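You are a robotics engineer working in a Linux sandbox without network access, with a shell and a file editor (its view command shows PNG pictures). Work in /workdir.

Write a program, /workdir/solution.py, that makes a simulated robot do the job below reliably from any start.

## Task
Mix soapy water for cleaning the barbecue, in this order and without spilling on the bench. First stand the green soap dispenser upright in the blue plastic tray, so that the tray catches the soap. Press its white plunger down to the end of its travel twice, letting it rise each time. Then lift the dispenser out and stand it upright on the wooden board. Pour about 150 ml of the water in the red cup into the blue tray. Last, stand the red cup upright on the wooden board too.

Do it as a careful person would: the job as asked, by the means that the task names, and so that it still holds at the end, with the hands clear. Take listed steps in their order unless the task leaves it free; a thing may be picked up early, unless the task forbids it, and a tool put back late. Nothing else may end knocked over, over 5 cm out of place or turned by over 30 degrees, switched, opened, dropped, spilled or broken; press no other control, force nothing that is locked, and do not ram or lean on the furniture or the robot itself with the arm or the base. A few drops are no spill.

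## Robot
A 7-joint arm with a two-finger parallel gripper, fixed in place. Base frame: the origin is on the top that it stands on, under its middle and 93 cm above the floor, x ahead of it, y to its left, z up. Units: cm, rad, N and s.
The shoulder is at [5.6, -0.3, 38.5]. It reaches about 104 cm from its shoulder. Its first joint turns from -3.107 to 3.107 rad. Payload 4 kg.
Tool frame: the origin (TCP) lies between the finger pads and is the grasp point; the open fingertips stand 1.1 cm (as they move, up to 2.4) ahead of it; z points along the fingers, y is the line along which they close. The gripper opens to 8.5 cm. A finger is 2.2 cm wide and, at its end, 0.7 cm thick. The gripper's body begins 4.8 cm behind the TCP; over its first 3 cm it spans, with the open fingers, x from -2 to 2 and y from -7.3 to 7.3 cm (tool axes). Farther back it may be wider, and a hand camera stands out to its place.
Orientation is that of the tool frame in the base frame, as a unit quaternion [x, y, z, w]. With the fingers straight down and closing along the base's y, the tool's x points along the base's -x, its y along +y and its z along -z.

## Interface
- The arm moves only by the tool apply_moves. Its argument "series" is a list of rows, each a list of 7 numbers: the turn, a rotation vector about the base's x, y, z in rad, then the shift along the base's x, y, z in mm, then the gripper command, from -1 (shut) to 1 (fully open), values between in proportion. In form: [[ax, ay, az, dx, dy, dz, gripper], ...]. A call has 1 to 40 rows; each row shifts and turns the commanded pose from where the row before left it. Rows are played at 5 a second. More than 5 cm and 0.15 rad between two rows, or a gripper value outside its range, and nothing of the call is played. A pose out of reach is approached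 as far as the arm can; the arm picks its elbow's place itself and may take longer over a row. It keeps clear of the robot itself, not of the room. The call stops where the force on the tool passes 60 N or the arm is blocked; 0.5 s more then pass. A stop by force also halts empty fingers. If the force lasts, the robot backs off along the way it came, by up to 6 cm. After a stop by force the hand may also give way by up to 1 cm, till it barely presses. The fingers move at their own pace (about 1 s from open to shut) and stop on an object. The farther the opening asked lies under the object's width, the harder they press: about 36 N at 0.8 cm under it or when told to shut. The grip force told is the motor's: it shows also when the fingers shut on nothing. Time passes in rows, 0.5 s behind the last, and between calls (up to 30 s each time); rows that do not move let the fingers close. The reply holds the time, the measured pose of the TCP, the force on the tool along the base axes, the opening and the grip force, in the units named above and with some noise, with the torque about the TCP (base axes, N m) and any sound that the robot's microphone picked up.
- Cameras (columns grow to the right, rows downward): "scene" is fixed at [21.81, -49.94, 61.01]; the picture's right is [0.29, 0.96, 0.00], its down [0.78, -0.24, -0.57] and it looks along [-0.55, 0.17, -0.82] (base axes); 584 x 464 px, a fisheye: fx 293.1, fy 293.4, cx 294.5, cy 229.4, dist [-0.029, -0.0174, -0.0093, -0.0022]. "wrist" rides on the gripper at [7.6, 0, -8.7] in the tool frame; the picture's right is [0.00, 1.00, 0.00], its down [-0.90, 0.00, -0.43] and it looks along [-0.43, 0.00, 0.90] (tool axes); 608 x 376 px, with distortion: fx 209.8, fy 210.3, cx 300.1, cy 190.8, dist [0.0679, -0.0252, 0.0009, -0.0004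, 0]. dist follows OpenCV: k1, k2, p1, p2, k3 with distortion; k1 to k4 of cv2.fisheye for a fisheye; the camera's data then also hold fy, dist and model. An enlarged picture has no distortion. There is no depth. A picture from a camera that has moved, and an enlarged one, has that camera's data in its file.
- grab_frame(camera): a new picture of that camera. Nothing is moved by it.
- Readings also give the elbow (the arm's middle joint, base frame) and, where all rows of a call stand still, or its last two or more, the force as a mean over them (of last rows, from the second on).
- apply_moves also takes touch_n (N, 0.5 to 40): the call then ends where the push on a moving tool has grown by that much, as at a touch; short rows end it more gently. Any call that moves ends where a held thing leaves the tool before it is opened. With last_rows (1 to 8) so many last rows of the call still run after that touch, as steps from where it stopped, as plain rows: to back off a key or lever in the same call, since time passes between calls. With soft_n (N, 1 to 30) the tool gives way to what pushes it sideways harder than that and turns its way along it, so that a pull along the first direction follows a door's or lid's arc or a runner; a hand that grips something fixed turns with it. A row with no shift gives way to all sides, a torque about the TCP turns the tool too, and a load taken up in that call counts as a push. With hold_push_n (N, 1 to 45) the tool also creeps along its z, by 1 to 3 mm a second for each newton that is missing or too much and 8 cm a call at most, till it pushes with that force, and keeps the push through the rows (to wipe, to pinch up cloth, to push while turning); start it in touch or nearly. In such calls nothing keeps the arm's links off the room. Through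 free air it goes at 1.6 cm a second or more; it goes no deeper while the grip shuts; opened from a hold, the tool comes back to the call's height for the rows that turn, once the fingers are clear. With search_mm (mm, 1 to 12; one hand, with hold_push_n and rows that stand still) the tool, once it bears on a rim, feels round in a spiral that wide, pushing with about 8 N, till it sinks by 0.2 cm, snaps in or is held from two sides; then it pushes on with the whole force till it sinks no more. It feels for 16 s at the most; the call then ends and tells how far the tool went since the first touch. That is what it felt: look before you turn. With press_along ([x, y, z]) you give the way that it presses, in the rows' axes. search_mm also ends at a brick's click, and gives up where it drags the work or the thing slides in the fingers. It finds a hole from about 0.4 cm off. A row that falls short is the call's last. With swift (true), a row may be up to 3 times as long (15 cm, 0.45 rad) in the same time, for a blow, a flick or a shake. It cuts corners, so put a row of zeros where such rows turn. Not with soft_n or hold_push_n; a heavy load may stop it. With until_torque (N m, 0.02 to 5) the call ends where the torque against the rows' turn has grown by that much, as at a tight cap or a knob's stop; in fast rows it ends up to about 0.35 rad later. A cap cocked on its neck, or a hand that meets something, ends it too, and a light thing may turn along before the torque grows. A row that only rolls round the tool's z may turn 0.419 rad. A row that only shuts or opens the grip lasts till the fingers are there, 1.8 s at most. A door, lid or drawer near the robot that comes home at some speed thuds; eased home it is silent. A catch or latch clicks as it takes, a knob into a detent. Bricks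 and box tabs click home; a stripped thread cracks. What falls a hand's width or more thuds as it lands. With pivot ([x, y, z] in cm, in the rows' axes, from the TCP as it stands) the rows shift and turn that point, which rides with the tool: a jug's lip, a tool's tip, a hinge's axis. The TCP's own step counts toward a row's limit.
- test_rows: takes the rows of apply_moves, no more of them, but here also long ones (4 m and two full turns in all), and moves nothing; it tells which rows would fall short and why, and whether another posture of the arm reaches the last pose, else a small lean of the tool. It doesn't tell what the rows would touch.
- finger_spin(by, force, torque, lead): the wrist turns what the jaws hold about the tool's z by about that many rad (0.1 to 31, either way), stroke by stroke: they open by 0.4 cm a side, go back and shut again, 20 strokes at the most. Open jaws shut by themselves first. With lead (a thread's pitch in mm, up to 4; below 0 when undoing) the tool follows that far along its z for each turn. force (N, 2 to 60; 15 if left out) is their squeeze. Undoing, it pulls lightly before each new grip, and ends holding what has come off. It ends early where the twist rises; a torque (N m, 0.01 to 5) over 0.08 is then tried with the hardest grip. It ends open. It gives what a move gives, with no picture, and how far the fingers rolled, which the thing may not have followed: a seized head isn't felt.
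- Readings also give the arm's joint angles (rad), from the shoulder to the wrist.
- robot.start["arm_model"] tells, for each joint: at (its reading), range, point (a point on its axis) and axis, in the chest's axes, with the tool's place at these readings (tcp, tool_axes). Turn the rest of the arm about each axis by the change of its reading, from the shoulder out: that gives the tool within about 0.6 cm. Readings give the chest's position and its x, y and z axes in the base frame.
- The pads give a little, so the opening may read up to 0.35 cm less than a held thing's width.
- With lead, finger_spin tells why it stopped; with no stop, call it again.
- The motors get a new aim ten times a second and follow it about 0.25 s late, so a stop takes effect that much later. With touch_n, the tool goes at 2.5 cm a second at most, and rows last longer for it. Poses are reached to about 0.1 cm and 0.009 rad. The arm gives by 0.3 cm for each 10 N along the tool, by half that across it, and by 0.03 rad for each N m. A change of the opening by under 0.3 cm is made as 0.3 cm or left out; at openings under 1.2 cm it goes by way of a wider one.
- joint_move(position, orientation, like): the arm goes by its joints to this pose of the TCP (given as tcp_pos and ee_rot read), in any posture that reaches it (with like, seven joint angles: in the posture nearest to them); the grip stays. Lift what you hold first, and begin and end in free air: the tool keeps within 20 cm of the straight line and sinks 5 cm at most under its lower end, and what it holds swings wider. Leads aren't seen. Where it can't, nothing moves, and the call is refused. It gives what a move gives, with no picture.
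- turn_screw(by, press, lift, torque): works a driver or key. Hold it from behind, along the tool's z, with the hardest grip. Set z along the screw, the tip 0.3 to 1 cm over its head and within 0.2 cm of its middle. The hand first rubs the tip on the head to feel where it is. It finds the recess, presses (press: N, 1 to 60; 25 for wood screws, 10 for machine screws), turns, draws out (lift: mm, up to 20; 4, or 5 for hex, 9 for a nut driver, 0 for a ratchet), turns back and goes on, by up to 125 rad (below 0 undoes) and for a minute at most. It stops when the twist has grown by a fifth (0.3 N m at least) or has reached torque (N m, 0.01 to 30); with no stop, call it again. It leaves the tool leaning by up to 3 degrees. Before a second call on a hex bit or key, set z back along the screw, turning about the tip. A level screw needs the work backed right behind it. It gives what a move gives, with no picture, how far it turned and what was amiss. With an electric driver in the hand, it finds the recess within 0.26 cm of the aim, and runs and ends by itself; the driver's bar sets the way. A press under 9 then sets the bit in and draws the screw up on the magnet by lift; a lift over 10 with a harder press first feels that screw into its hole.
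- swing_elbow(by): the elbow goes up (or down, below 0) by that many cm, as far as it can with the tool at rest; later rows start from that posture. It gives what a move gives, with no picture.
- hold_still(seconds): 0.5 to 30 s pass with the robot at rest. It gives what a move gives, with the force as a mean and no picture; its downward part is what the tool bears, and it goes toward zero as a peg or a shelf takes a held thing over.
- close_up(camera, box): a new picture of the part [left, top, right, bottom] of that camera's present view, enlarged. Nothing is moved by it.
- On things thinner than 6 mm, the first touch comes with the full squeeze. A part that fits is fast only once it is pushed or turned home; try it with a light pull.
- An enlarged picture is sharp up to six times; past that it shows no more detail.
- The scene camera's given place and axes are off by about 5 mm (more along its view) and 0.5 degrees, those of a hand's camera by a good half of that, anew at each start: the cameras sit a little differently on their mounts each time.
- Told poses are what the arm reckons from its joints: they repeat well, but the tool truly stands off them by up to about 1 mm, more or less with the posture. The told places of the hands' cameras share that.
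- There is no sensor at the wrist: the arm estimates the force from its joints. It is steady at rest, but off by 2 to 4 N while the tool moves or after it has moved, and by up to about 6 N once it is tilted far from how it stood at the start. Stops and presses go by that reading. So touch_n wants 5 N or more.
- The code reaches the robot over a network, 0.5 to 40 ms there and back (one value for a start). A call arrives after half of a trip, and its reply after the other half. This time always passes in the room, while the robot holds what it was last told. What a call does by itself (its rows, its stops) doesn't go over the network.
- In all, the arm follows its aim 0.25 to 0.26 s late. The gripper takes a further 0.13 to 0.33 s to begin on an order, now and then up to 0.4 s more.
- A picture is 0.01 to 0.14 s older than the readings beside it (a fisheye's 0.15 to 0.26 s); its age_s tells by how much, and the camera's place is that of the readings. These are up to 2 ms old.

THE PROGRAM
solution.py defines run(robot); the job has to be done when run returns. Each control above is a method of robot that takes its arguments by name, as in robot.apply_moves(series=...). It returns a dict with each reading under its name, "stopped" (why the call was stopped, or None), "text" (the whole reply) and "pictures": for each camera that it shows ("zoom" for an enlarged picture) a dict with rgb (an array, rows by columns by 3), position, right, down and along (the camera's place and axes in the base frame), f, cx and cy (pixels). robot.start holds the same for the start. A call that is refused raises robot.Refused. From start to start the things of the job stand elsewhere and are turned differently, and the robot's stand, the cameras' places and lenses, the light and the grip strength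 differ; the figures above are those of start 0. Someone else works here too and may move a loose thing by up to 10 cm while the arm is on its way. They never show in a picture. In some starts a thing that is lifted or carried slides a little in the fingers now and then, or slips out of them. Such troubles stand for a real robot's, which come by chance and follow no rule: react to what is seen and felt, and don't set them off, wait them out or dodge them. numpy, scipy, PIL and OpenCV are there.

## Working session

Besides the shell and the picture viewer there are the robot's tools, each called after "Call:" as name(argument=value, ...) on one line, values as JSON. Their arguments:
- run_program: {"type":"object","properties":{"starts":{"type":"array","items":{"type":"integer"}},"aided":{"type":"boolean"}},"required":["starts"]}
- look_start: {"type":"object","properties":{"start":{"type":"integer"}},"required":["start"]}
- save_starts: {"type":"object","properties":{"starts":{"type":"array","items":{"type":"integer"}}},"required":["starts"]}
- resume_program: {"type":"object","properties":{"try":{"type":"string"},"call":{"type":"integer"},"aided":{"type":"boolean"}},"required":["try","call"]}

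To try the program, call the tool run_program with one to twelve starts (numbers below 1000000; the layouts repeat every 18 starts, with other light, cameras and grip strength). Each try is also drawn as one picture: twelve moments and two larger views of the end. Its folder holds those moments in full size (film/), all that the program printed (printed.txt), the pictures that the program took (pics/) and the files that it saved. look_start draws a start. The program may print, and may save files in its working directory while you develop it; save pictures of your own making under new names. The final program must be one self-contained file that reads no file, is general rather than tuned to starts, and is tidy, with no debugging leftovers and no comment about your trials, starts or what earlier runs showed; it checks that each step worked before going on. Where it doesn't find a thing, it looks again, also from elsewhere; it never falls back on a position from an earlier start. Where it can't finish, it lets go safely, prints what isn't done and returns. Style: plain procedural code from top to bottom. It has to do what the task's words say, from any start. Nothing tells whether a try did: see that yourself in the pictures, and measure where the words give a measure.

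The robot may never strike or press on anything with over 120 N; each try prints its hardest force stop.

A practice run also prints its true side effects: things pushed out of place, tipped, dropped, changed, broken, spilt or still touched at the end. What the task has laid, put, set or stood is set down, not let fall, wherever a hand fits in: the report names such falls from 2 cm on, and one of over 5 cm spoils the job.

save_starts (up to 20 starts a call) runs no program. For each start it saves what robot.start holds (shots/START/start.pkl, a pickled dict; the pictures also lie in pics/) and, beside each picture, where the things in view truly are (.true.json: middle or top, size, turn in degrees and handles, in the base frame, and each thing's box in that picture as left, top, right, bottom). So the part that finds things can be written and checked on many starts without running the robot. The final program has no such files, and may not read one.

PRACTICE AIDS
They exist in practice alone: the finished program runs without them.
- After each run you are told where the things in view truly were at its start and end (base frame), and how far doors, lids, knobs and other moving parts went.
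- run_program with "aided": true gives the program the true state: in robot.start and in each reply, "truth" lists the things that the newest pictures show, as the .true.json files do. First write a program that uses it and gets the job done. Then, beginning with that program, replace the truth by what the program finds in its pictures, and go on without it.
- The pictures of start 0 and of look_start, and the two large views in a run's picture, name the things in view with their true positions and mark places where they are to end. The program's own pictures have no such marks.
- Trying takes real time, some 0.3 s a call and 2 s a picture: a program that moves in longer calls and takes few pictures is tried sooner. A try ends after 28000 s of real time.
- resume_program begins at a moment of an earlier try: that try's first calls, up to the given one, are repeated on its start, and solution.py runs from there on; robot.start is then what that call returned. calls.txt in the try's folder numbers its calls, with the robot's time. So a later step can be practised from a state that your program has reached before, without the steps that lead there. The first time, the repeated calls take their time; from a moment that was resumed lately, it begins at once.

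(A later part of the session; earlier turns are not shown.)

View /workdir/pics/ov_scene0.png

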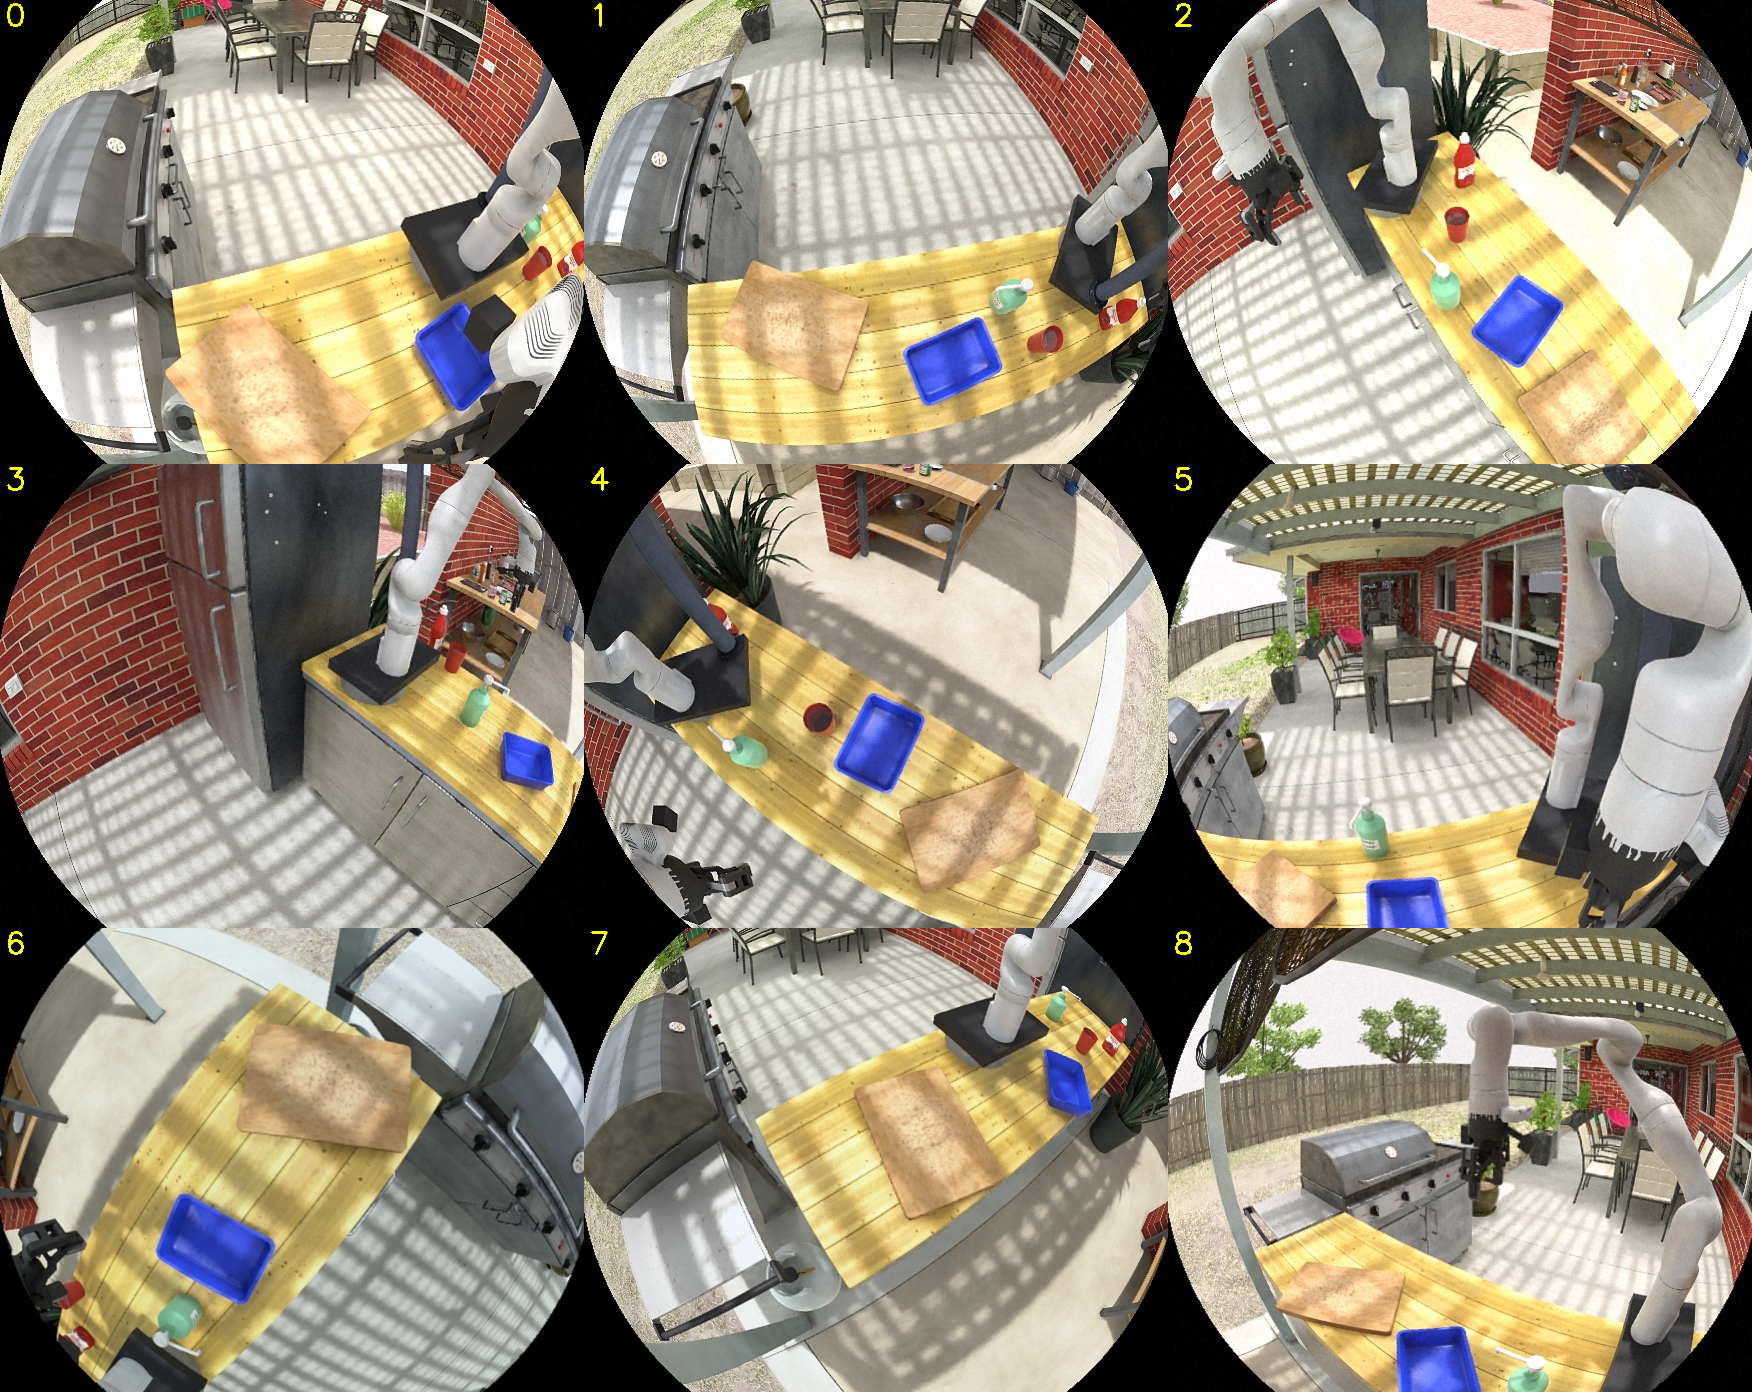

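View /workdir/pics/ov_scene1.png

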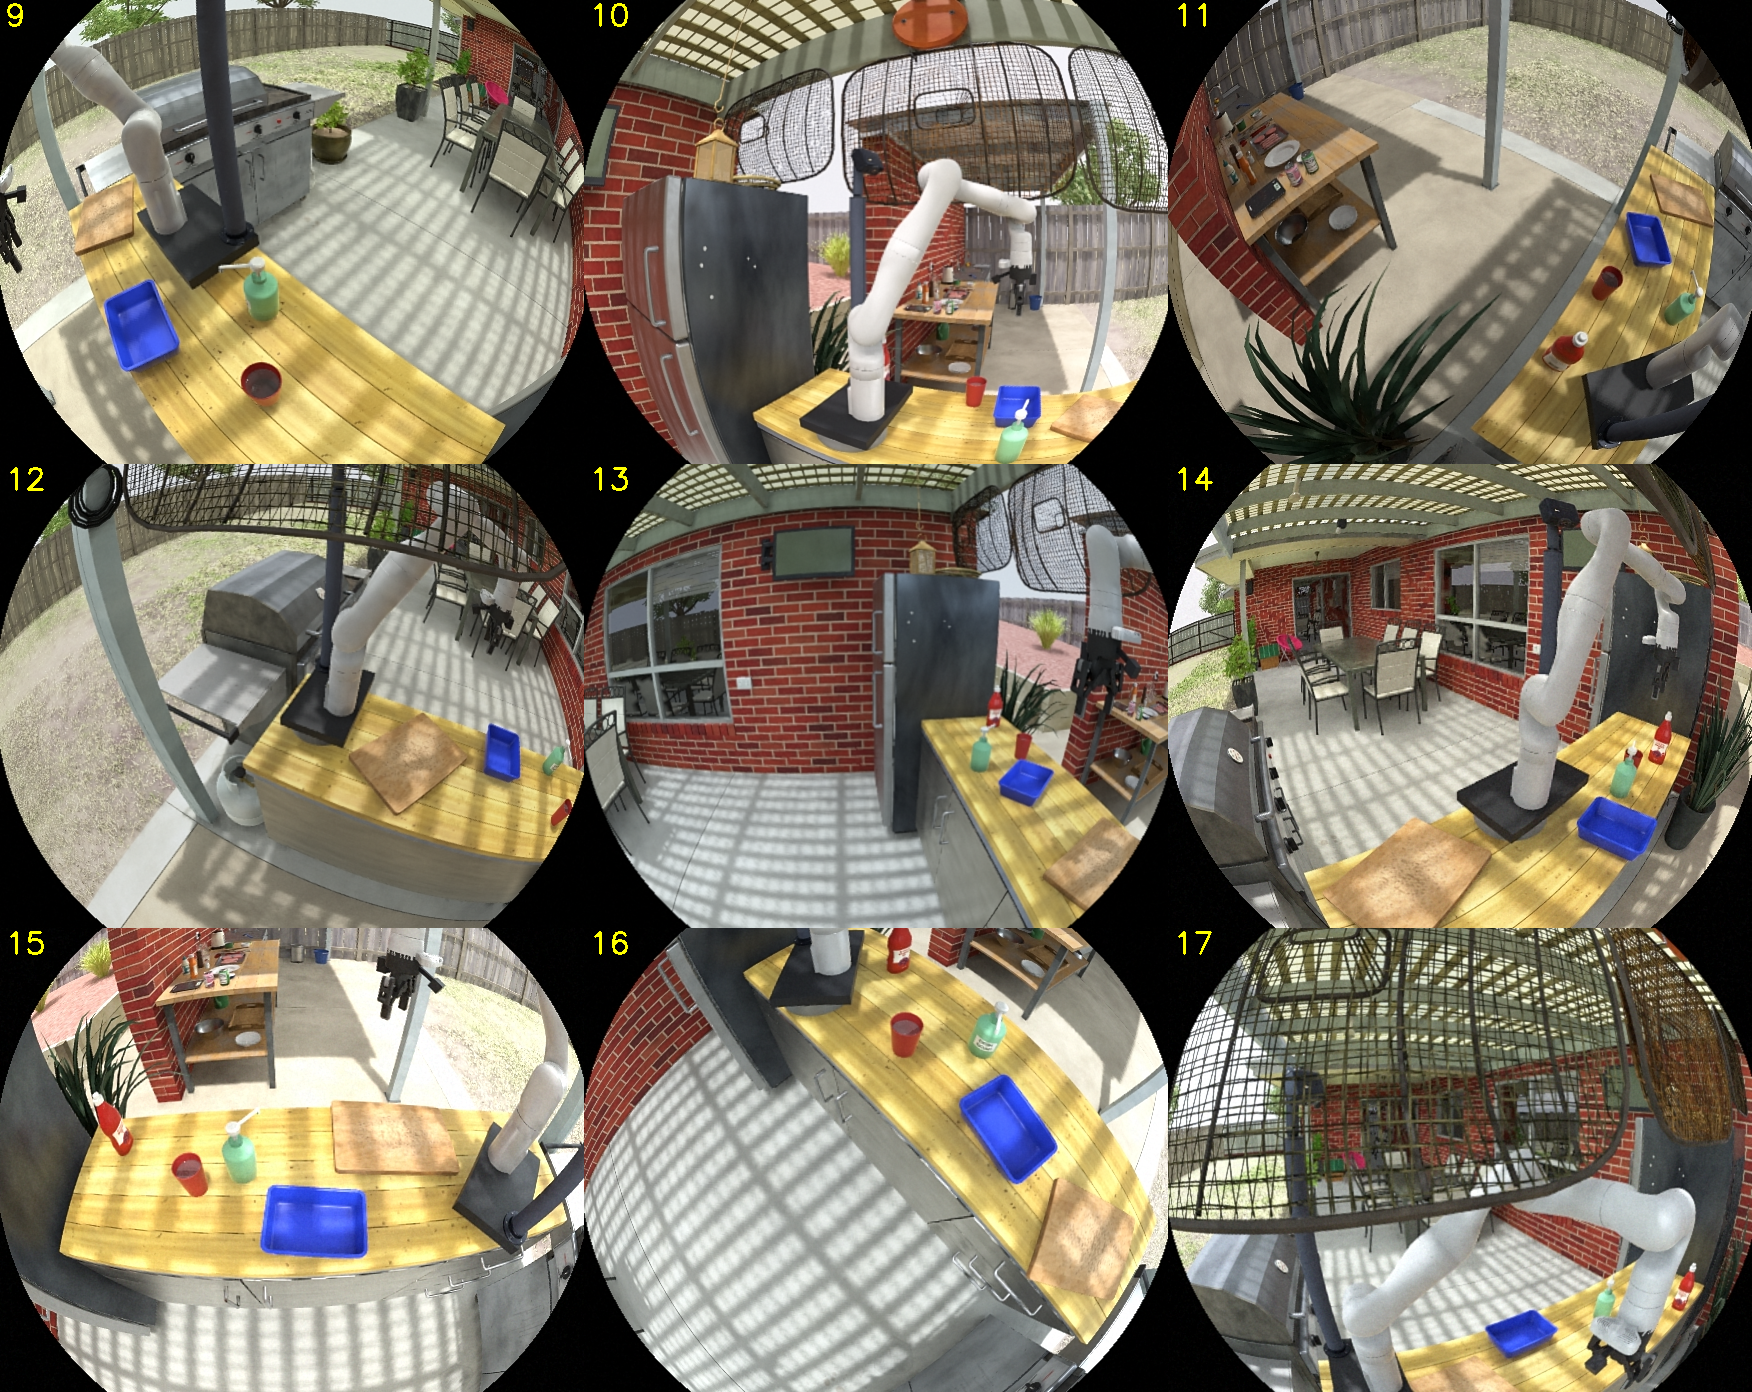

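View /workdir/pics/ov_wrist0.png

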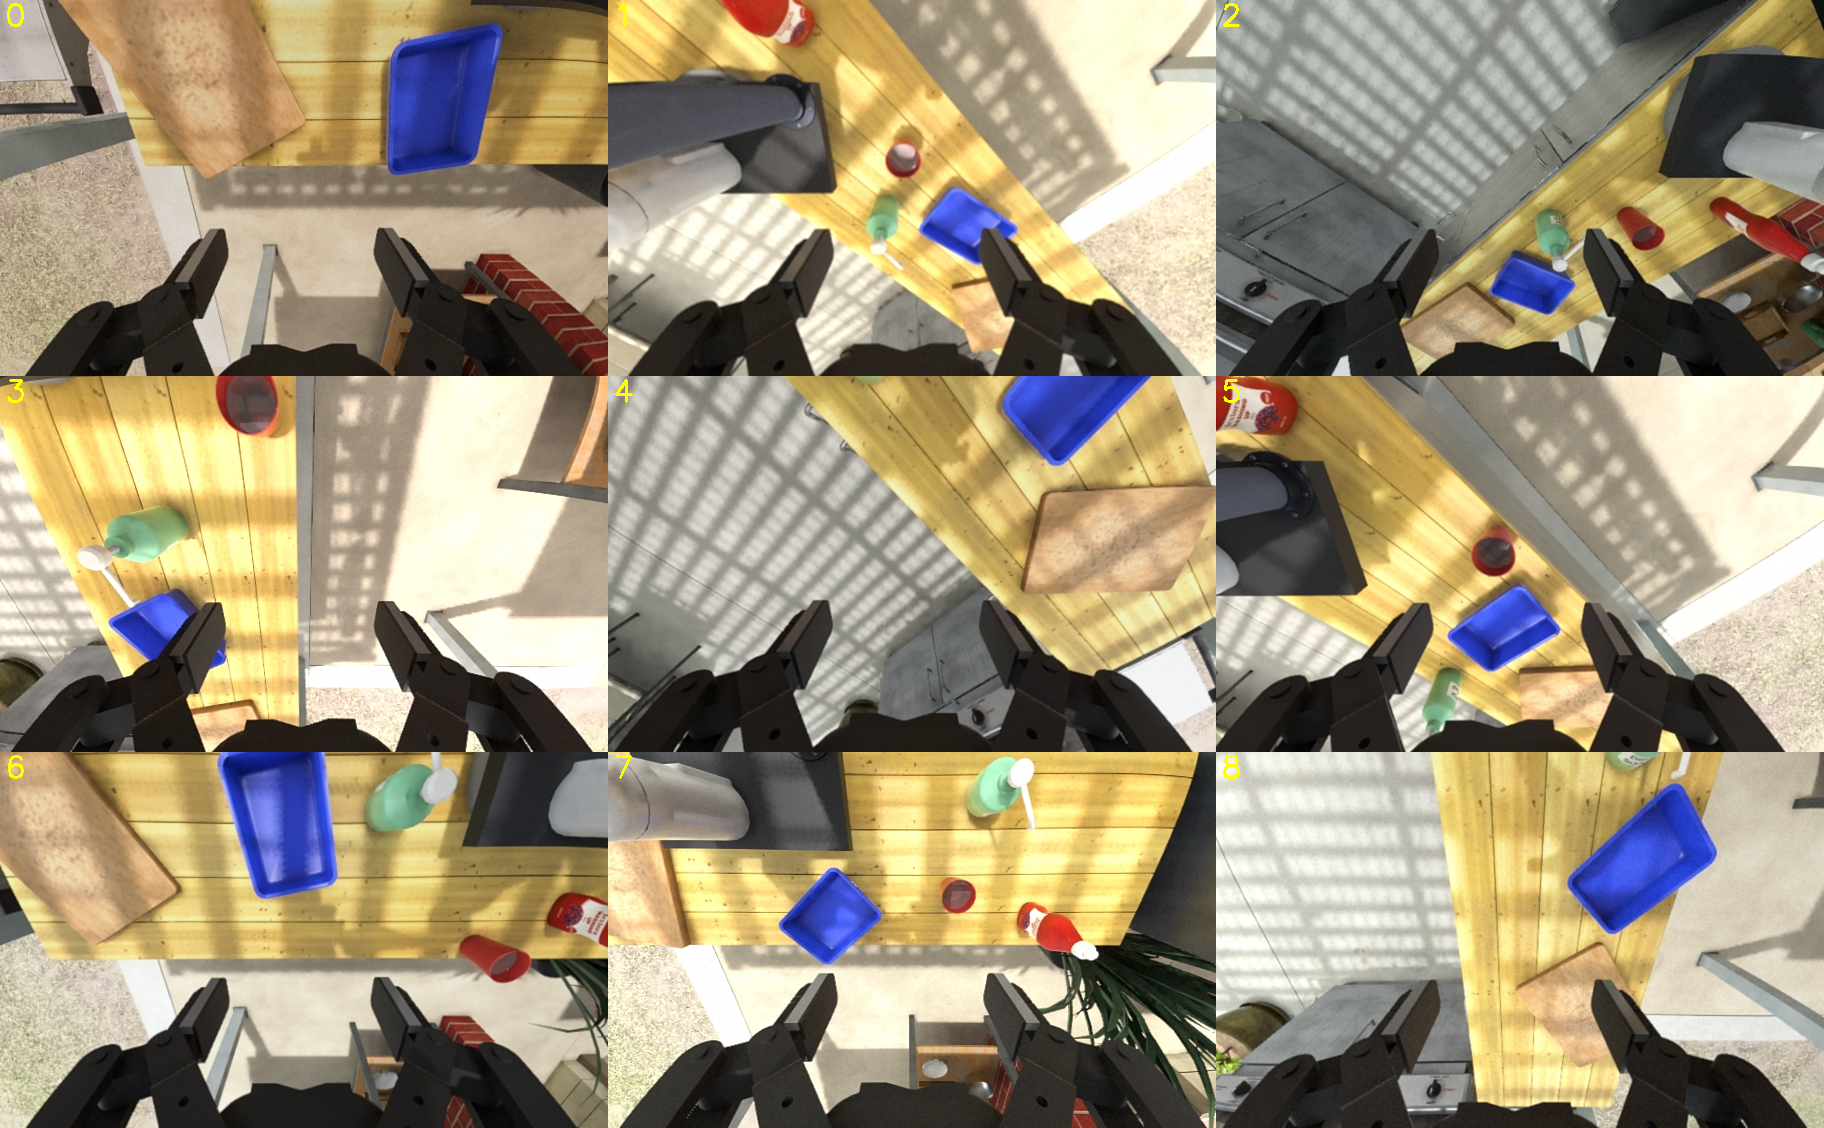

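View /workdir/pics/ov_wrist1.png

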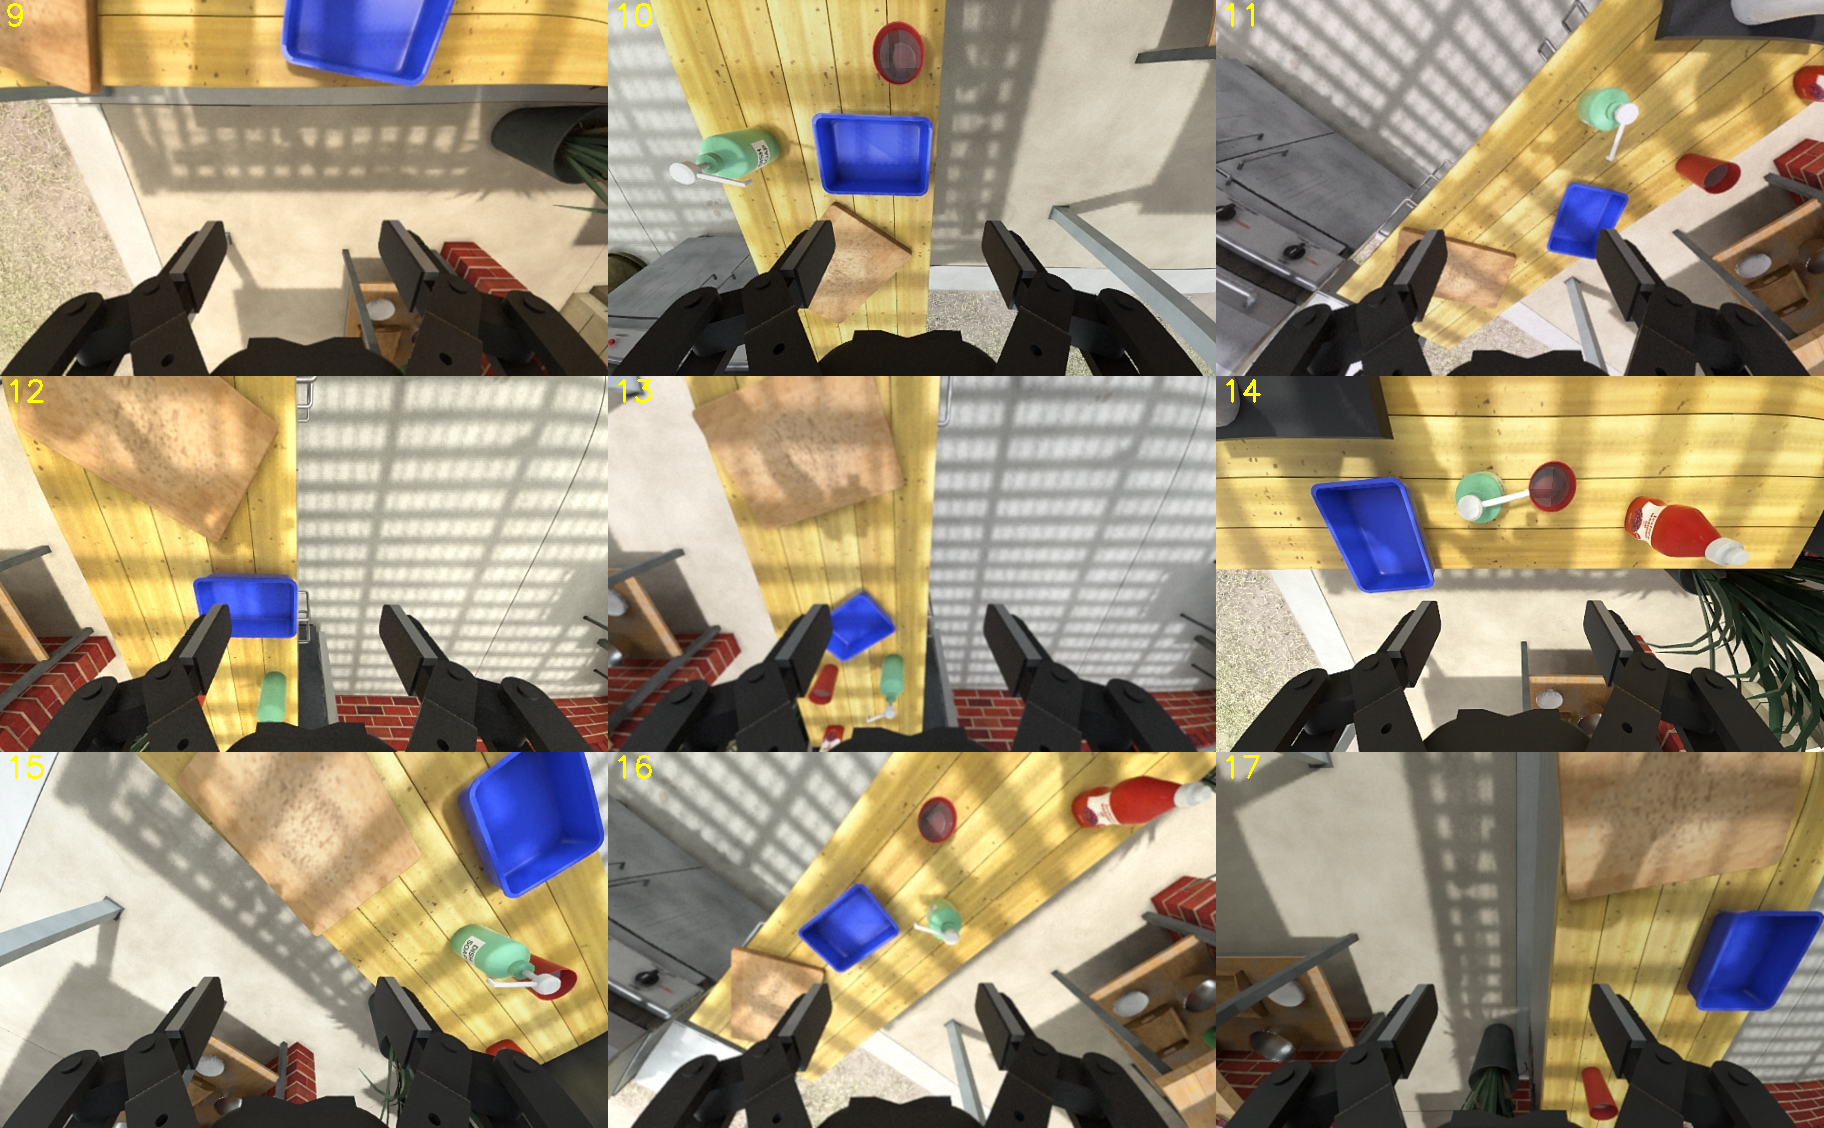

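```bash
cd /workdir; mkdir -p dev; cat > dev/base.py <<'E'
import numpy as np, cv2, pickle
from scipy.spatial.transform import Rotation as Rot
def tool_R(az, dip, roll=0.0):
    z=np.array([np.cos(az)*np.cos(dip),np.sin(az)*np.cos(dip),-np.sin(dip)])
    x=np.array([np.cos(az)*np.sin(dip),np.sin(az)*np.sin(dip),np.cos(dip)])
    R=np.column_stack([x,np.cross(z,x),z])
    return R@Rot.from_rotvec([0,0,roll]).as_matrix()
S={}
LOG=[]
def note(r,tag=''):
    S['r']=r
    if 'tcp_pos' in r:
        S['p']=np.array(r['tcp_pos']); S['R']=Rot.from_quat(r['ee_rot']).as_matrix()
    LOG.append((tag,r))
    return r
def rows_to(p,R,g,step=4.0,turn=0.12):
    d=np.array(p,float)-S['p']; w=Rot.from_matrix(R@S['R'].T).as_rotvec()
    n=max(1,int(np.ceil(max(np.linalg.norm(d)/step,np.linalg.norm(w)/turn))))
    return [[*map(float,w/n),*map(float,d*10/n),g]]*n
def go(robot,p,R,g=1,step=4.0,turn=0.12,**k):
    rows=rows_to(p,R,g,step,turn)
    for i in range(0,len(rows),40):
        r=note(robot.apply_moves(series=rows[i:i+40],**k),'move')
    print('go',np.round(p,2),'->',r['tcp_pos'],'rot err %.4f'%Rot.from_matrix(R@S['R'].T).magnitude(),r['stopped'],r['joint angles'],r['wrist_force'],r['width'],r['grip_force'],list(r.get('pictures',{})))
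    return r
def proj(pic,P):
    d=np.atleast_2d(P)-pic['position']
    x=d@pic['right']/(d@pic['along']); y=d@pic['down']/(d@pic['along'])
    if pic.get('model')=='radial':
        k=pic['dist']; r2=x*x+y*y; s=1+k[0]*r2+k[1]*r2*r2
        x,y=x*s+2*k[2]*x*y+k[3]*(r2+2*x*x),y*s+k[2]*(r2+2*y*y)+2*k[3]*x*y
    return np.stack([pic['cx']+pic['f']*x,pic['cy']+pic.get('fy',pic['f'])*y],-1)
def zoom(robot,P,half,tag):
    pic=note(robot.grab_frame(camera='wrist'),tag)['pictures']['wrist']
    u,v=proj(pic,P)[0]
    return note(robot.close_up(camera='wrist',box=[int(max(0,u-half)),int(max(0,v-half)),int(min(607,u+half)),int(min(375,v+half))]),tag+'_z')
def dump():
    pickle.dump(LOG,open('log.pkl','wb'))
def truth(r,name):
    return [t for t in r['truth'] if t['name']==name][0]
E
cat dev/base.py > solution.py; cat >> solution.py <<'E'
def run(robot):
    note(robot.start,'start')
    print(robot.start['truth'])
    D=np.array(truth(robot.start,'dish soap dispenser')['centre']); C=np.array(truth(robot.start,'plastic cup')['centre'])
    r=go(robot,[C[0],C[1],25],tool_R(np.radians(0),np.radians(90),np.pi)); print(r['text']); print(r.keys())
    r=go(robot,[C[0],C[1],25],tool_R(np.radians(90),np.radians(90)))
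    r=go(robot,[C[0]-3,C[1]-3,15],tool_R(np.radians(42),np.radians(75)))
    r=zoom(robot,C+[0,0,4],55,'cup_top'); print(r['text'],r.keys(),{k:v for k,v in r['pictures']['zoom'].items() if k!='rgb'},r['pictures']['zoom']['rgb'].shape)
    r=go(robot,[C[0],C[1]-7,14],tool_R(np.radians(90),np.radians(45)))
    r=zoom(robot,C+[0,0,2],60,'cup_45')
    r=go(robot,[C[0]+8,C[1]-12,28],tool_R(np.radians(90),np.radians(60)))
    r=go(robot,[D[0],D[1],28],tool_R(np.radians(0),np.radians(90)))
    r=zoom(robot,D+[0,2,8],80,'disp_top')
    r=go(robot,[D[0]-8,D[1]+3,28],tool_R(np.radians(-20),np.radians(60)))
    r=go(robot,[D[0]-10,D[1]+3,16],tool_R(np.radians(-20),np.radians(60)))
    r=zoom(robot,D+[0,2,5],90,'disp_60')
    r=go(robot,[D[0]-10,D[1]+3,28],tool_R(np.radians(-20),np.radians(60)))
    r=note(robot.grab_frame(camera='scene'),'scene')
    print(r['truth'])
    r=note(robot.close_up(camera='scene',box=[390,385,470,464]),'scene_z')
    r=note(robot.close_up(camera='scene',box=[360,360,420,420]),'scene_z2')
    print(robot.test_rows(series=[[0,0,0,900,0,0,1]]))
    print(robot.test_rows(series=[[0,0,0,50,0,0,1]]))
    dump()
E
```

```text
(no output)
```

Call:
run_program(starts=[10], aided=true)

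```text
start 10: the program ran to its end; ended at 23 s after 22 calls; force stops 0; side effects: none; picture: runs/003_start10/film.png
truly, at the start (base frame, cm): dish soap dispenser middle [47.9, 0.1, 6.6], turned 166.0 degrees; blue plastic tray middle [49.1, 24.6, 2.8], turned 89.0 degrees; dish soap pump middle [48.2, 1.3, 16.5], slid to -0.0 (shut 0.0, open 1.3); wooden board middle [82.8, 11.6, 1.1], turned 140.0 degrees; plastic cup middle [32.8, 29.9, 5.0], turned -69.0 degrees
truly, at the end (base frame, cm): dish soap dispenser middle [47.9, 0.1, 6.6], turned 166.0 degrees; blue plastic tray middle [49.1, 24.6, 2.8], turned 89.0 degrees; dish soap pump middle [48.2, 1.3, 16.5], slid to -0.0 (shut 0.0, open 1.3); wooden board middle [82.8, 11.6, 1.1], turned 140.0 degrees; plastic cup middle [32.8, 29.9, 5.0], turned -69.0 degrees
truly, parts that move: dish soap pump slides from 0 (shut) to 13 (open) mm: -0 at the start, -0 to -0 on the way, -0 at the end
top_z': [0.0, 13.2]}, {'name': 'blue plastic tray', 'centre': [49.1, 24.6, 2.8], 'size': [21.0, 15.0, 5.5], 'yaw': 89.0, 'tilt': 0, 'foot_top_z': [0.0, 5.5]}, {'name': 'dish soap pump', 'centre': [48.2, 1.3, 16.5], 'handles': [[47.9, 0.1, 17.6]], 'moves': 'slides', 'axis': [0.0, 0.0, -1.0], 'now': -0.0, 'shut_open': [0.0, 1.3]}, {'name': 'wooden board', 'centre': [82.8, 11.6, 1.1], 'size': [36.0, 25.0, 2.2], 'yaw': 140.0, 'tilt': 0, 'foot_top_z': [0.0, 2.2]}, {'name': 'plastic cup', 'centre': [32.8, 29.9, 5.0], 'size': [7.4, 7.2, 10.0], 'yaw': -69.0, 'tilt': 0, 'foot_top_z': [0.0, 10.0]}]
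{'stopped': None, 'text': 'would fall short: row 1 (row 1: joint 4 at its end (1 is at the shoulder); short by 36.2 cm and 0.0 rad; no clear posture reaches the last pose from here)', 'would fall short': 'row 1 (row 1: joint 4 at its end (1 is at the shoulder); short by 36.2 cm and 0.0 rad; no clear posture reaches the last pose from here)', 'truth': [{'name': 'dish soap dispenser', 'centre': [47.9, 0.1, 6.6], 'size': [7.6, 7.6, 13.2], 'yaw': 166.0, 'tilt': 0, 'foot_top_z': [0.0, 13.2]}, {'name': 'blue plastic tray', 'centre': [49.1, 24.6, 2.8], 'size': [21.0, 15.0, 5.5], 'yaw': 89.0, 'tilt': 0, 'foot_top_z': [0.0, 5.5]}, {'name': 'dish soap pump', 'centre': [48.2, 1.3, 16.5], 'handles': [[47.9, 0.1, 17.6]], 'moves': 'slides', 'axis': [0.0, 0.0, -1.0], 'now': -0.0, 'shut_open': [0.0, 1.3]}, {'name': 'wooden board', 'centre': [82.8, 11.6, 1.1], 'size': [36.0, 25.0, 2.2], 'yaw': 140.0, 'tilt': 0, 'foot_top_z': [0.0, 2.2]}, {'name': 'plastic cup', 'centre': [32.8, 29.9, 5.0], 'size': [7.4, 7.2, 10.0], 'yaw': -69.0, 'tilt': 0, 'foot_top_z': [0.0, 10.0]}], 'pictures': {}}
{'stopped': None, 'text': 'every row is in reach', 'every row is in reach': '', 'truth': [{'name': 'dish soap dispenser', 'centre': [47.9, 0.1, 6.6], 'size': [7.6, 7.6, 13.2], 'yaw': 166.0, 'tilt': 0, 'foot_top_z': [0.0, 13.2]}, {'name': 'blue plastic tray', 'centre': [49.1, 24.6, 2.8], 'size': [21.0, 15.0, 5.5], 'yaw': 89.0, 'tilt': 0, 'foot_top_z': [0.0, 5.5]}, {'name': 'dish soap pump', 'centre': [48.2, 1.3, 16.5], 'handles': [[47.9, 0.1, 17.6]], 'moves': 'slides', 'axis': [0.0, 0.0, -1.0], 'now': -0.0, 'shut_open': [0.0, 1.3]}, {'name': 'wooden board', 'centre': [82.8, 11.6, 1.1], 'size': [36.0, 25.0, 2.2], 'yaw': 140.0, 'tilt': 0, 'foot_top_z': [0.0, 2.2]}, {'name': 'plastic cup', 'centre': [32.8, 29.9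, 5.0], 'size': [7.4, 7.2, 10.0], 'yaw': -69.0, 'tilt': 0, 'foot_top_z': [0.0, 10.0]}], 'pictures': {}}
```

```bash
cd /workdir; ls -R runs/003_start10 | head -70; cut -c1-420 runs/003_start10/printed.txt | head -60; cat runs/003_start10/calls.txt | cut -c1-200
```

```text
runs/003_start10:
calls.txt
film
film.png
log.pkl
pics
printed.txt
solution.py

runs/003_start10/film:
00_0s.png
01_0s.png
02_7s.png
03_7s.png
04_13s.png
05_13s.png
06_19s.png
07_19s.png
08_23s.png
09_23s.png
10_23s.png
11_23s.png

runs/003_start10/pics:
000_scene.json
000_scene.png
000_wrist.json
000_wrist.png
005_wrist.json
005_wrist.png
006_zoom.json
006_zoom.png
009_wrist.json
009_wrist.png
010_zoom.json
010_zoom.png
014_wrist.json
014_wrist.png
015_zoom.json
015_zoom.png
018_wrist.json
018_wrist.png
019_zoom.json
019_zoom.png
021_scene.json
021_scene.png
022_zoom.json
022_zoom.png
023_zoom.json
023_zoom.png
[{'name': 'dish soap dispenser', 'centre': [47.9, 0.1, 6.6], 'size': [7.6, 7.6, 13.2], 'yaw': 166.0, 'tilt': 0, 'foot_top_z': [0.0, 13.2]}, {'name': 'blue plastic tray', 'centre': [49.1, 24.6, 2.8], 'size': [21.0, 15.0, 5.5], 'yaw': 89.0, 'tilt': 0, 'foot_top_z': [0.0, 5.5]}, {'name': 'dish soap pump', 'centre': [48.2, 1.3, 16.5], 'handles': [[47.9, 0.1, 17.6]], 'moves': 'slides', 'axis': [0.0, 0.0, -1.0], 'now': -0.
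go [32.8 29.9 25. ] -> [32.75, 29.95, 25.03] rot err 0.0045 None [0.688, 0.422, -0.206, 1.89, 0.117, 0.838, 2.189] [1.7, 1.1, -0.7] 8.51 0.0 []
clock: 1.5
tcp_pos: [32.75, 29.95, 25.03]
ee_rot: [-0.001, 1.0, 0.0, 0.002]
wrist_force: [1.7, 1.1, -0.7]
moment: [-0.04, 0.27, 0.02]
width: 8.51
grip_force: 0.0
joint angles: [0.688, 0.422, -0.206, 1.89, 0.117, 0.838, 2.189]
elbow: [19.6, 10.5, 76.93]
joints allow a turn about the tool's z of: [6.283, -1.92]
chest position: [0.02, -0.01, 38.48]
chest axes: [[1.0, 0.0, 0.0], [0.0, 1.0, 0.0], [0.0, 0.0, 1.0]]
dict_keys(['stopped', 'text', 'clock', 'tcp_pos', 'ee_rot', 'wrist_force', 'moment', 'width', 'grip_force', 'joint angles', 'elbow', "joints allow a turn about the tool's z of", 'chest position', 'chest axes', 'truth', 'pictures'])
go [32.8 29.9 25. ] -> [32.87, 29.92, 24.98] rot err 0.0020 None [0.99, 0.412, 0.208, 1.901, -0.112, 0.838, 0.848] [0.6, 1.4, -0.3] 8.51 0.1 []
go [29.8 26.9 15. ] -> [29.78, 26.83, 14.94] rot err 0.0039 None [0.92, 0.503, 0.058, 2.396, -0.56, -0.019, 0.419] [0.3, 1.6, 0.1] 8.51 0.0 []
3.47 times; it has an f, cx and cy of its own dict_keys(['stopped', 'text', '3.47 times; it has an f, cx and cy of its own', 'truth', 'pictures']) {'position': array([33.5 , 30.26, 25.29]), 'right': array([ 0.6681, -0.7441,  0.0017]), 'down': array([-0.732 , -0.6569,  0.1805]), 'along': array([-0.1331, -0.1218, -0.9836]), 'f': 727.4, 'cx': 314.3, 'cy': 287.0, 'age_s': 0.031} (378, 608, 3)
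go [32.8 22.9 14. ] -> [31.35, 25.22, 14.7] rot err 0.5476 None [-0.302, 1.358, -1.501, 2.525, -1.185, -1.114, 1.871] [0.5, 1.9, -0.6] 8.51 0.1 []
go [40.8 17.9 28. ] -> [40.8, 17.91, 27.93] rot err 0.0098 None [-0.407, 1.77, -2.436, 2.059, -1.784, -1.892, 3.065] [1.1, 1.7, -0.5] 8.51 0.0 []
go [47.9  0.1 28. ] -> [47.89, 0.13, 28.05] rot err 0.0102 None [-0.744, 1.201, -1.791, 1.761, -1.984, -1.709, 2.056] [-0.6, 1.3, 0.5] 8.51 0.2 []
go [39.9  3.1 28. ] -> [39.91, 3.16, 28.02] rot err 0.0068 None [-0.7, 0.747, -1.719, 2.436, -1.752, -1.309, 0.983] [0.8, 0.4, -1.6] 8.51 0.1 []
go [37.9  3.1 16. ] -> [39.14, 3.17, 23.06] rot err 0.0031 None [-0.541, 0.796, -1.501, 2.532, -1.587, -1.264, 0.771] [1.0, 0.6, -1.0] 8.51 0.1 []
go [37.9  3.1 28. ] -> [37.92, 3.1, 27.95] rot err 0.0047 None [-0.724, 0.684, -1.738, 2.473, -1.796, -1.25, 0.962] [1.3, 1.2, -1.2] 8.51 0.0 []
[{'name': 'dish soap dispenser', 'centre': [47.9, 0.1, 6.6], 'size': [7.6, 7.6, 13.2], 'yaw': 166.0, 'tilt': 0, 'foot_top_z': [0.0, 13.2]}, {'name': 'blue plastic tray', 'centre': [49.1, 24.6, 2.8], 'size': [21.0, 15.0, 5.5], 'yaw': 89.0, 'tilt': 0, 'foot_top_z': [0.0, 5.5]}, {'name': 'dish soap pump', 'centre': [48.2, 1.3, 16.5], 'handles': [[47.9, 0.1, 17.6]], 'moves': 'slides', 'axis': [0.0, 0.0, -1.0], 'now': -0.
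{'stopped': None, 'text': 'would fall short: row 1 (row 1: joint 4 at its end (1 is at the shoulder); short by 36.2 cm and 0.0 rad; no clear posture reaches the last pose from here)', 'would fall short': 'row 1 (row 1: joint 4 at its end (1 is at the shoulder); short by 36.2 cm and 0.0 rad; no clear posture reaches the last pose from here)', 'truth': [{'name': 'dish soap dispenser', 'centre': [47.9, 0.1, 6.6], 'size'
{'stopped': None, 'text': 'every row is in reach', 'every row is in reach': '', 'truth': [{'name': 'dish soap dispenser', 'centre': [47.9, 0.1, 6.6], 'size': [7.6, 7.6, 13.2], 'yaw': 166.0, 'tilt': 0, 'foot_top_z': [0.0, 13.2]}, {'name': 'blue plastic tray', 'centre': [49.1, 24.6, 2.8], 'size': [21.0, 15.0, 5.5], 'yaw': 89.0, 'tilt': 0, 'foot_top_z': [0.0, 5.5]}, {'name': 'dish soap pump', 'centre': [48.2, 1.3, 16.5]
1 1.5 s apply_moves
2 4.9 s apply_moves
3 7.0 s apply_moves
4 7.0 s grab_frame
5 7.1 s close_up
6 13.2 s apply_moves
7 13.2 s grab_frame
8 13.2 s close_up
9 15.9 s apply_moves
10 19.2 s apply_moves
11 19.2 s grab_frame
12 19.3 s close_up
13 21.2 s apply_moves
14 22.1 s apply_moves
15 22.1 s grab_frame
16 22.2 s close_up
17 23.1 s apply_moves
18 23.1 s grab_frame
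19 23.2 s close_up
20 23.2 s close_up
21 23.3 s test_rows
22 23.3 s test_rows
```

View /workdir/runs/003_start10/film.png

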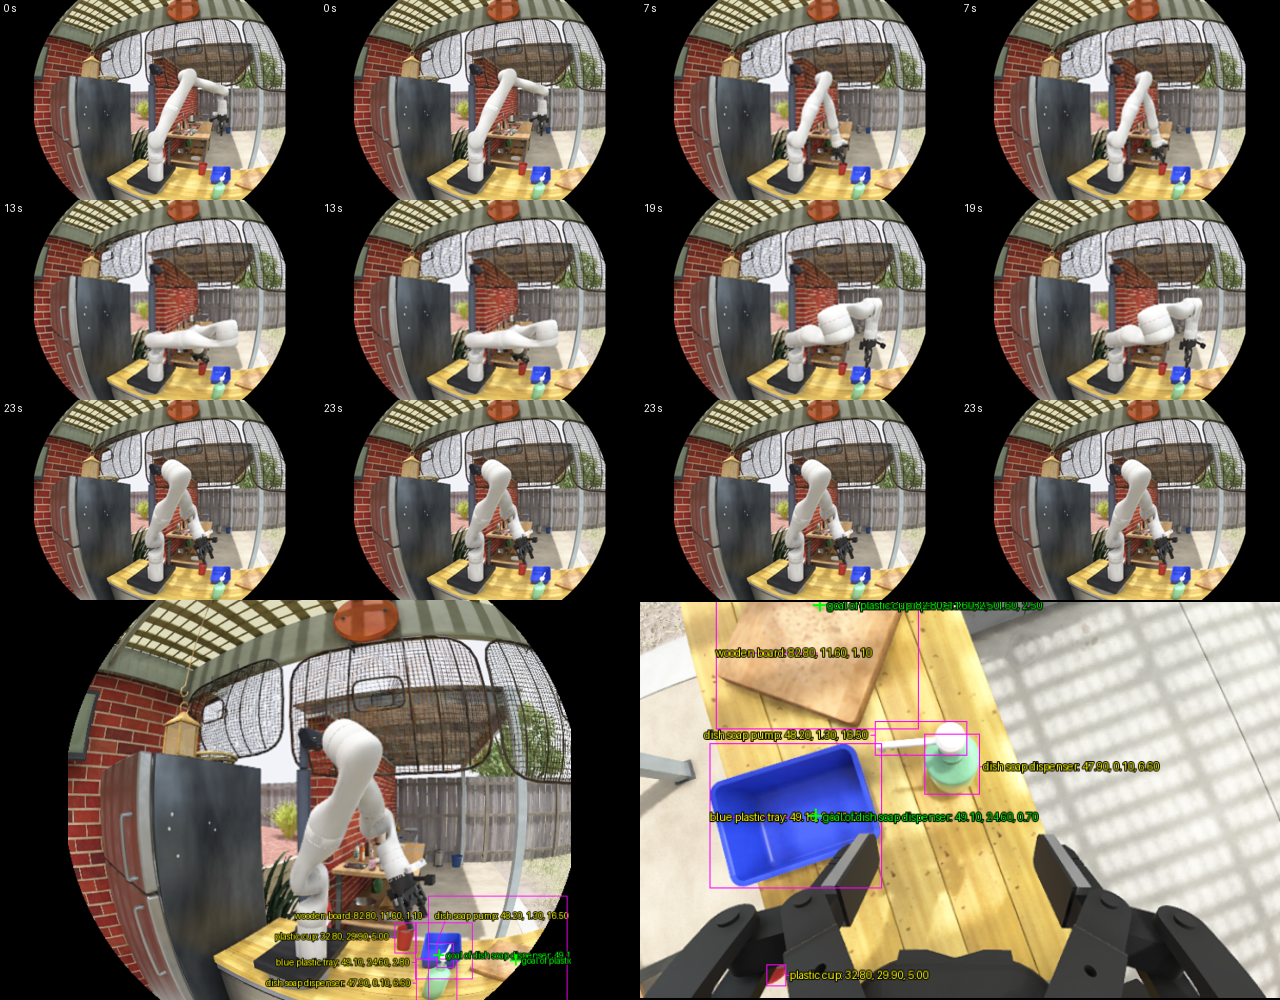

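```bash
cd /workdir; cat > dev/mont.py <<'E'
import sys,cv2,numpy as np
out=sys.argv[1]; cols=int(sys.argv[2]); ims=[cv2.imread(f) for f in sys.argv[3:]]
h=max(i.shape[0] for i in ims); w=max(i.shape[1] for i in ims)
rows=(len(ims)+cols-1)//cols
M=np.zeros((rows*h,cols*w,3),np.uint8)
for k,i in enumerate(ims):
    y,x=k//cols*h,k%cols*w
    M[y:y+i.shape[0],x:x+i.shape[1]]=i
    cv2.putText(M,'/'.join(sys.argv[3+k].split('/')[-3::2]),(x+3,y+14),0,0.45,(255,0,255),1)
cv2.imwrite(out,M)
E
python3 dev/mont.py pics/m.png 3 runs/003_start10/pics/*zoom.png
```

```text
(no output)
```

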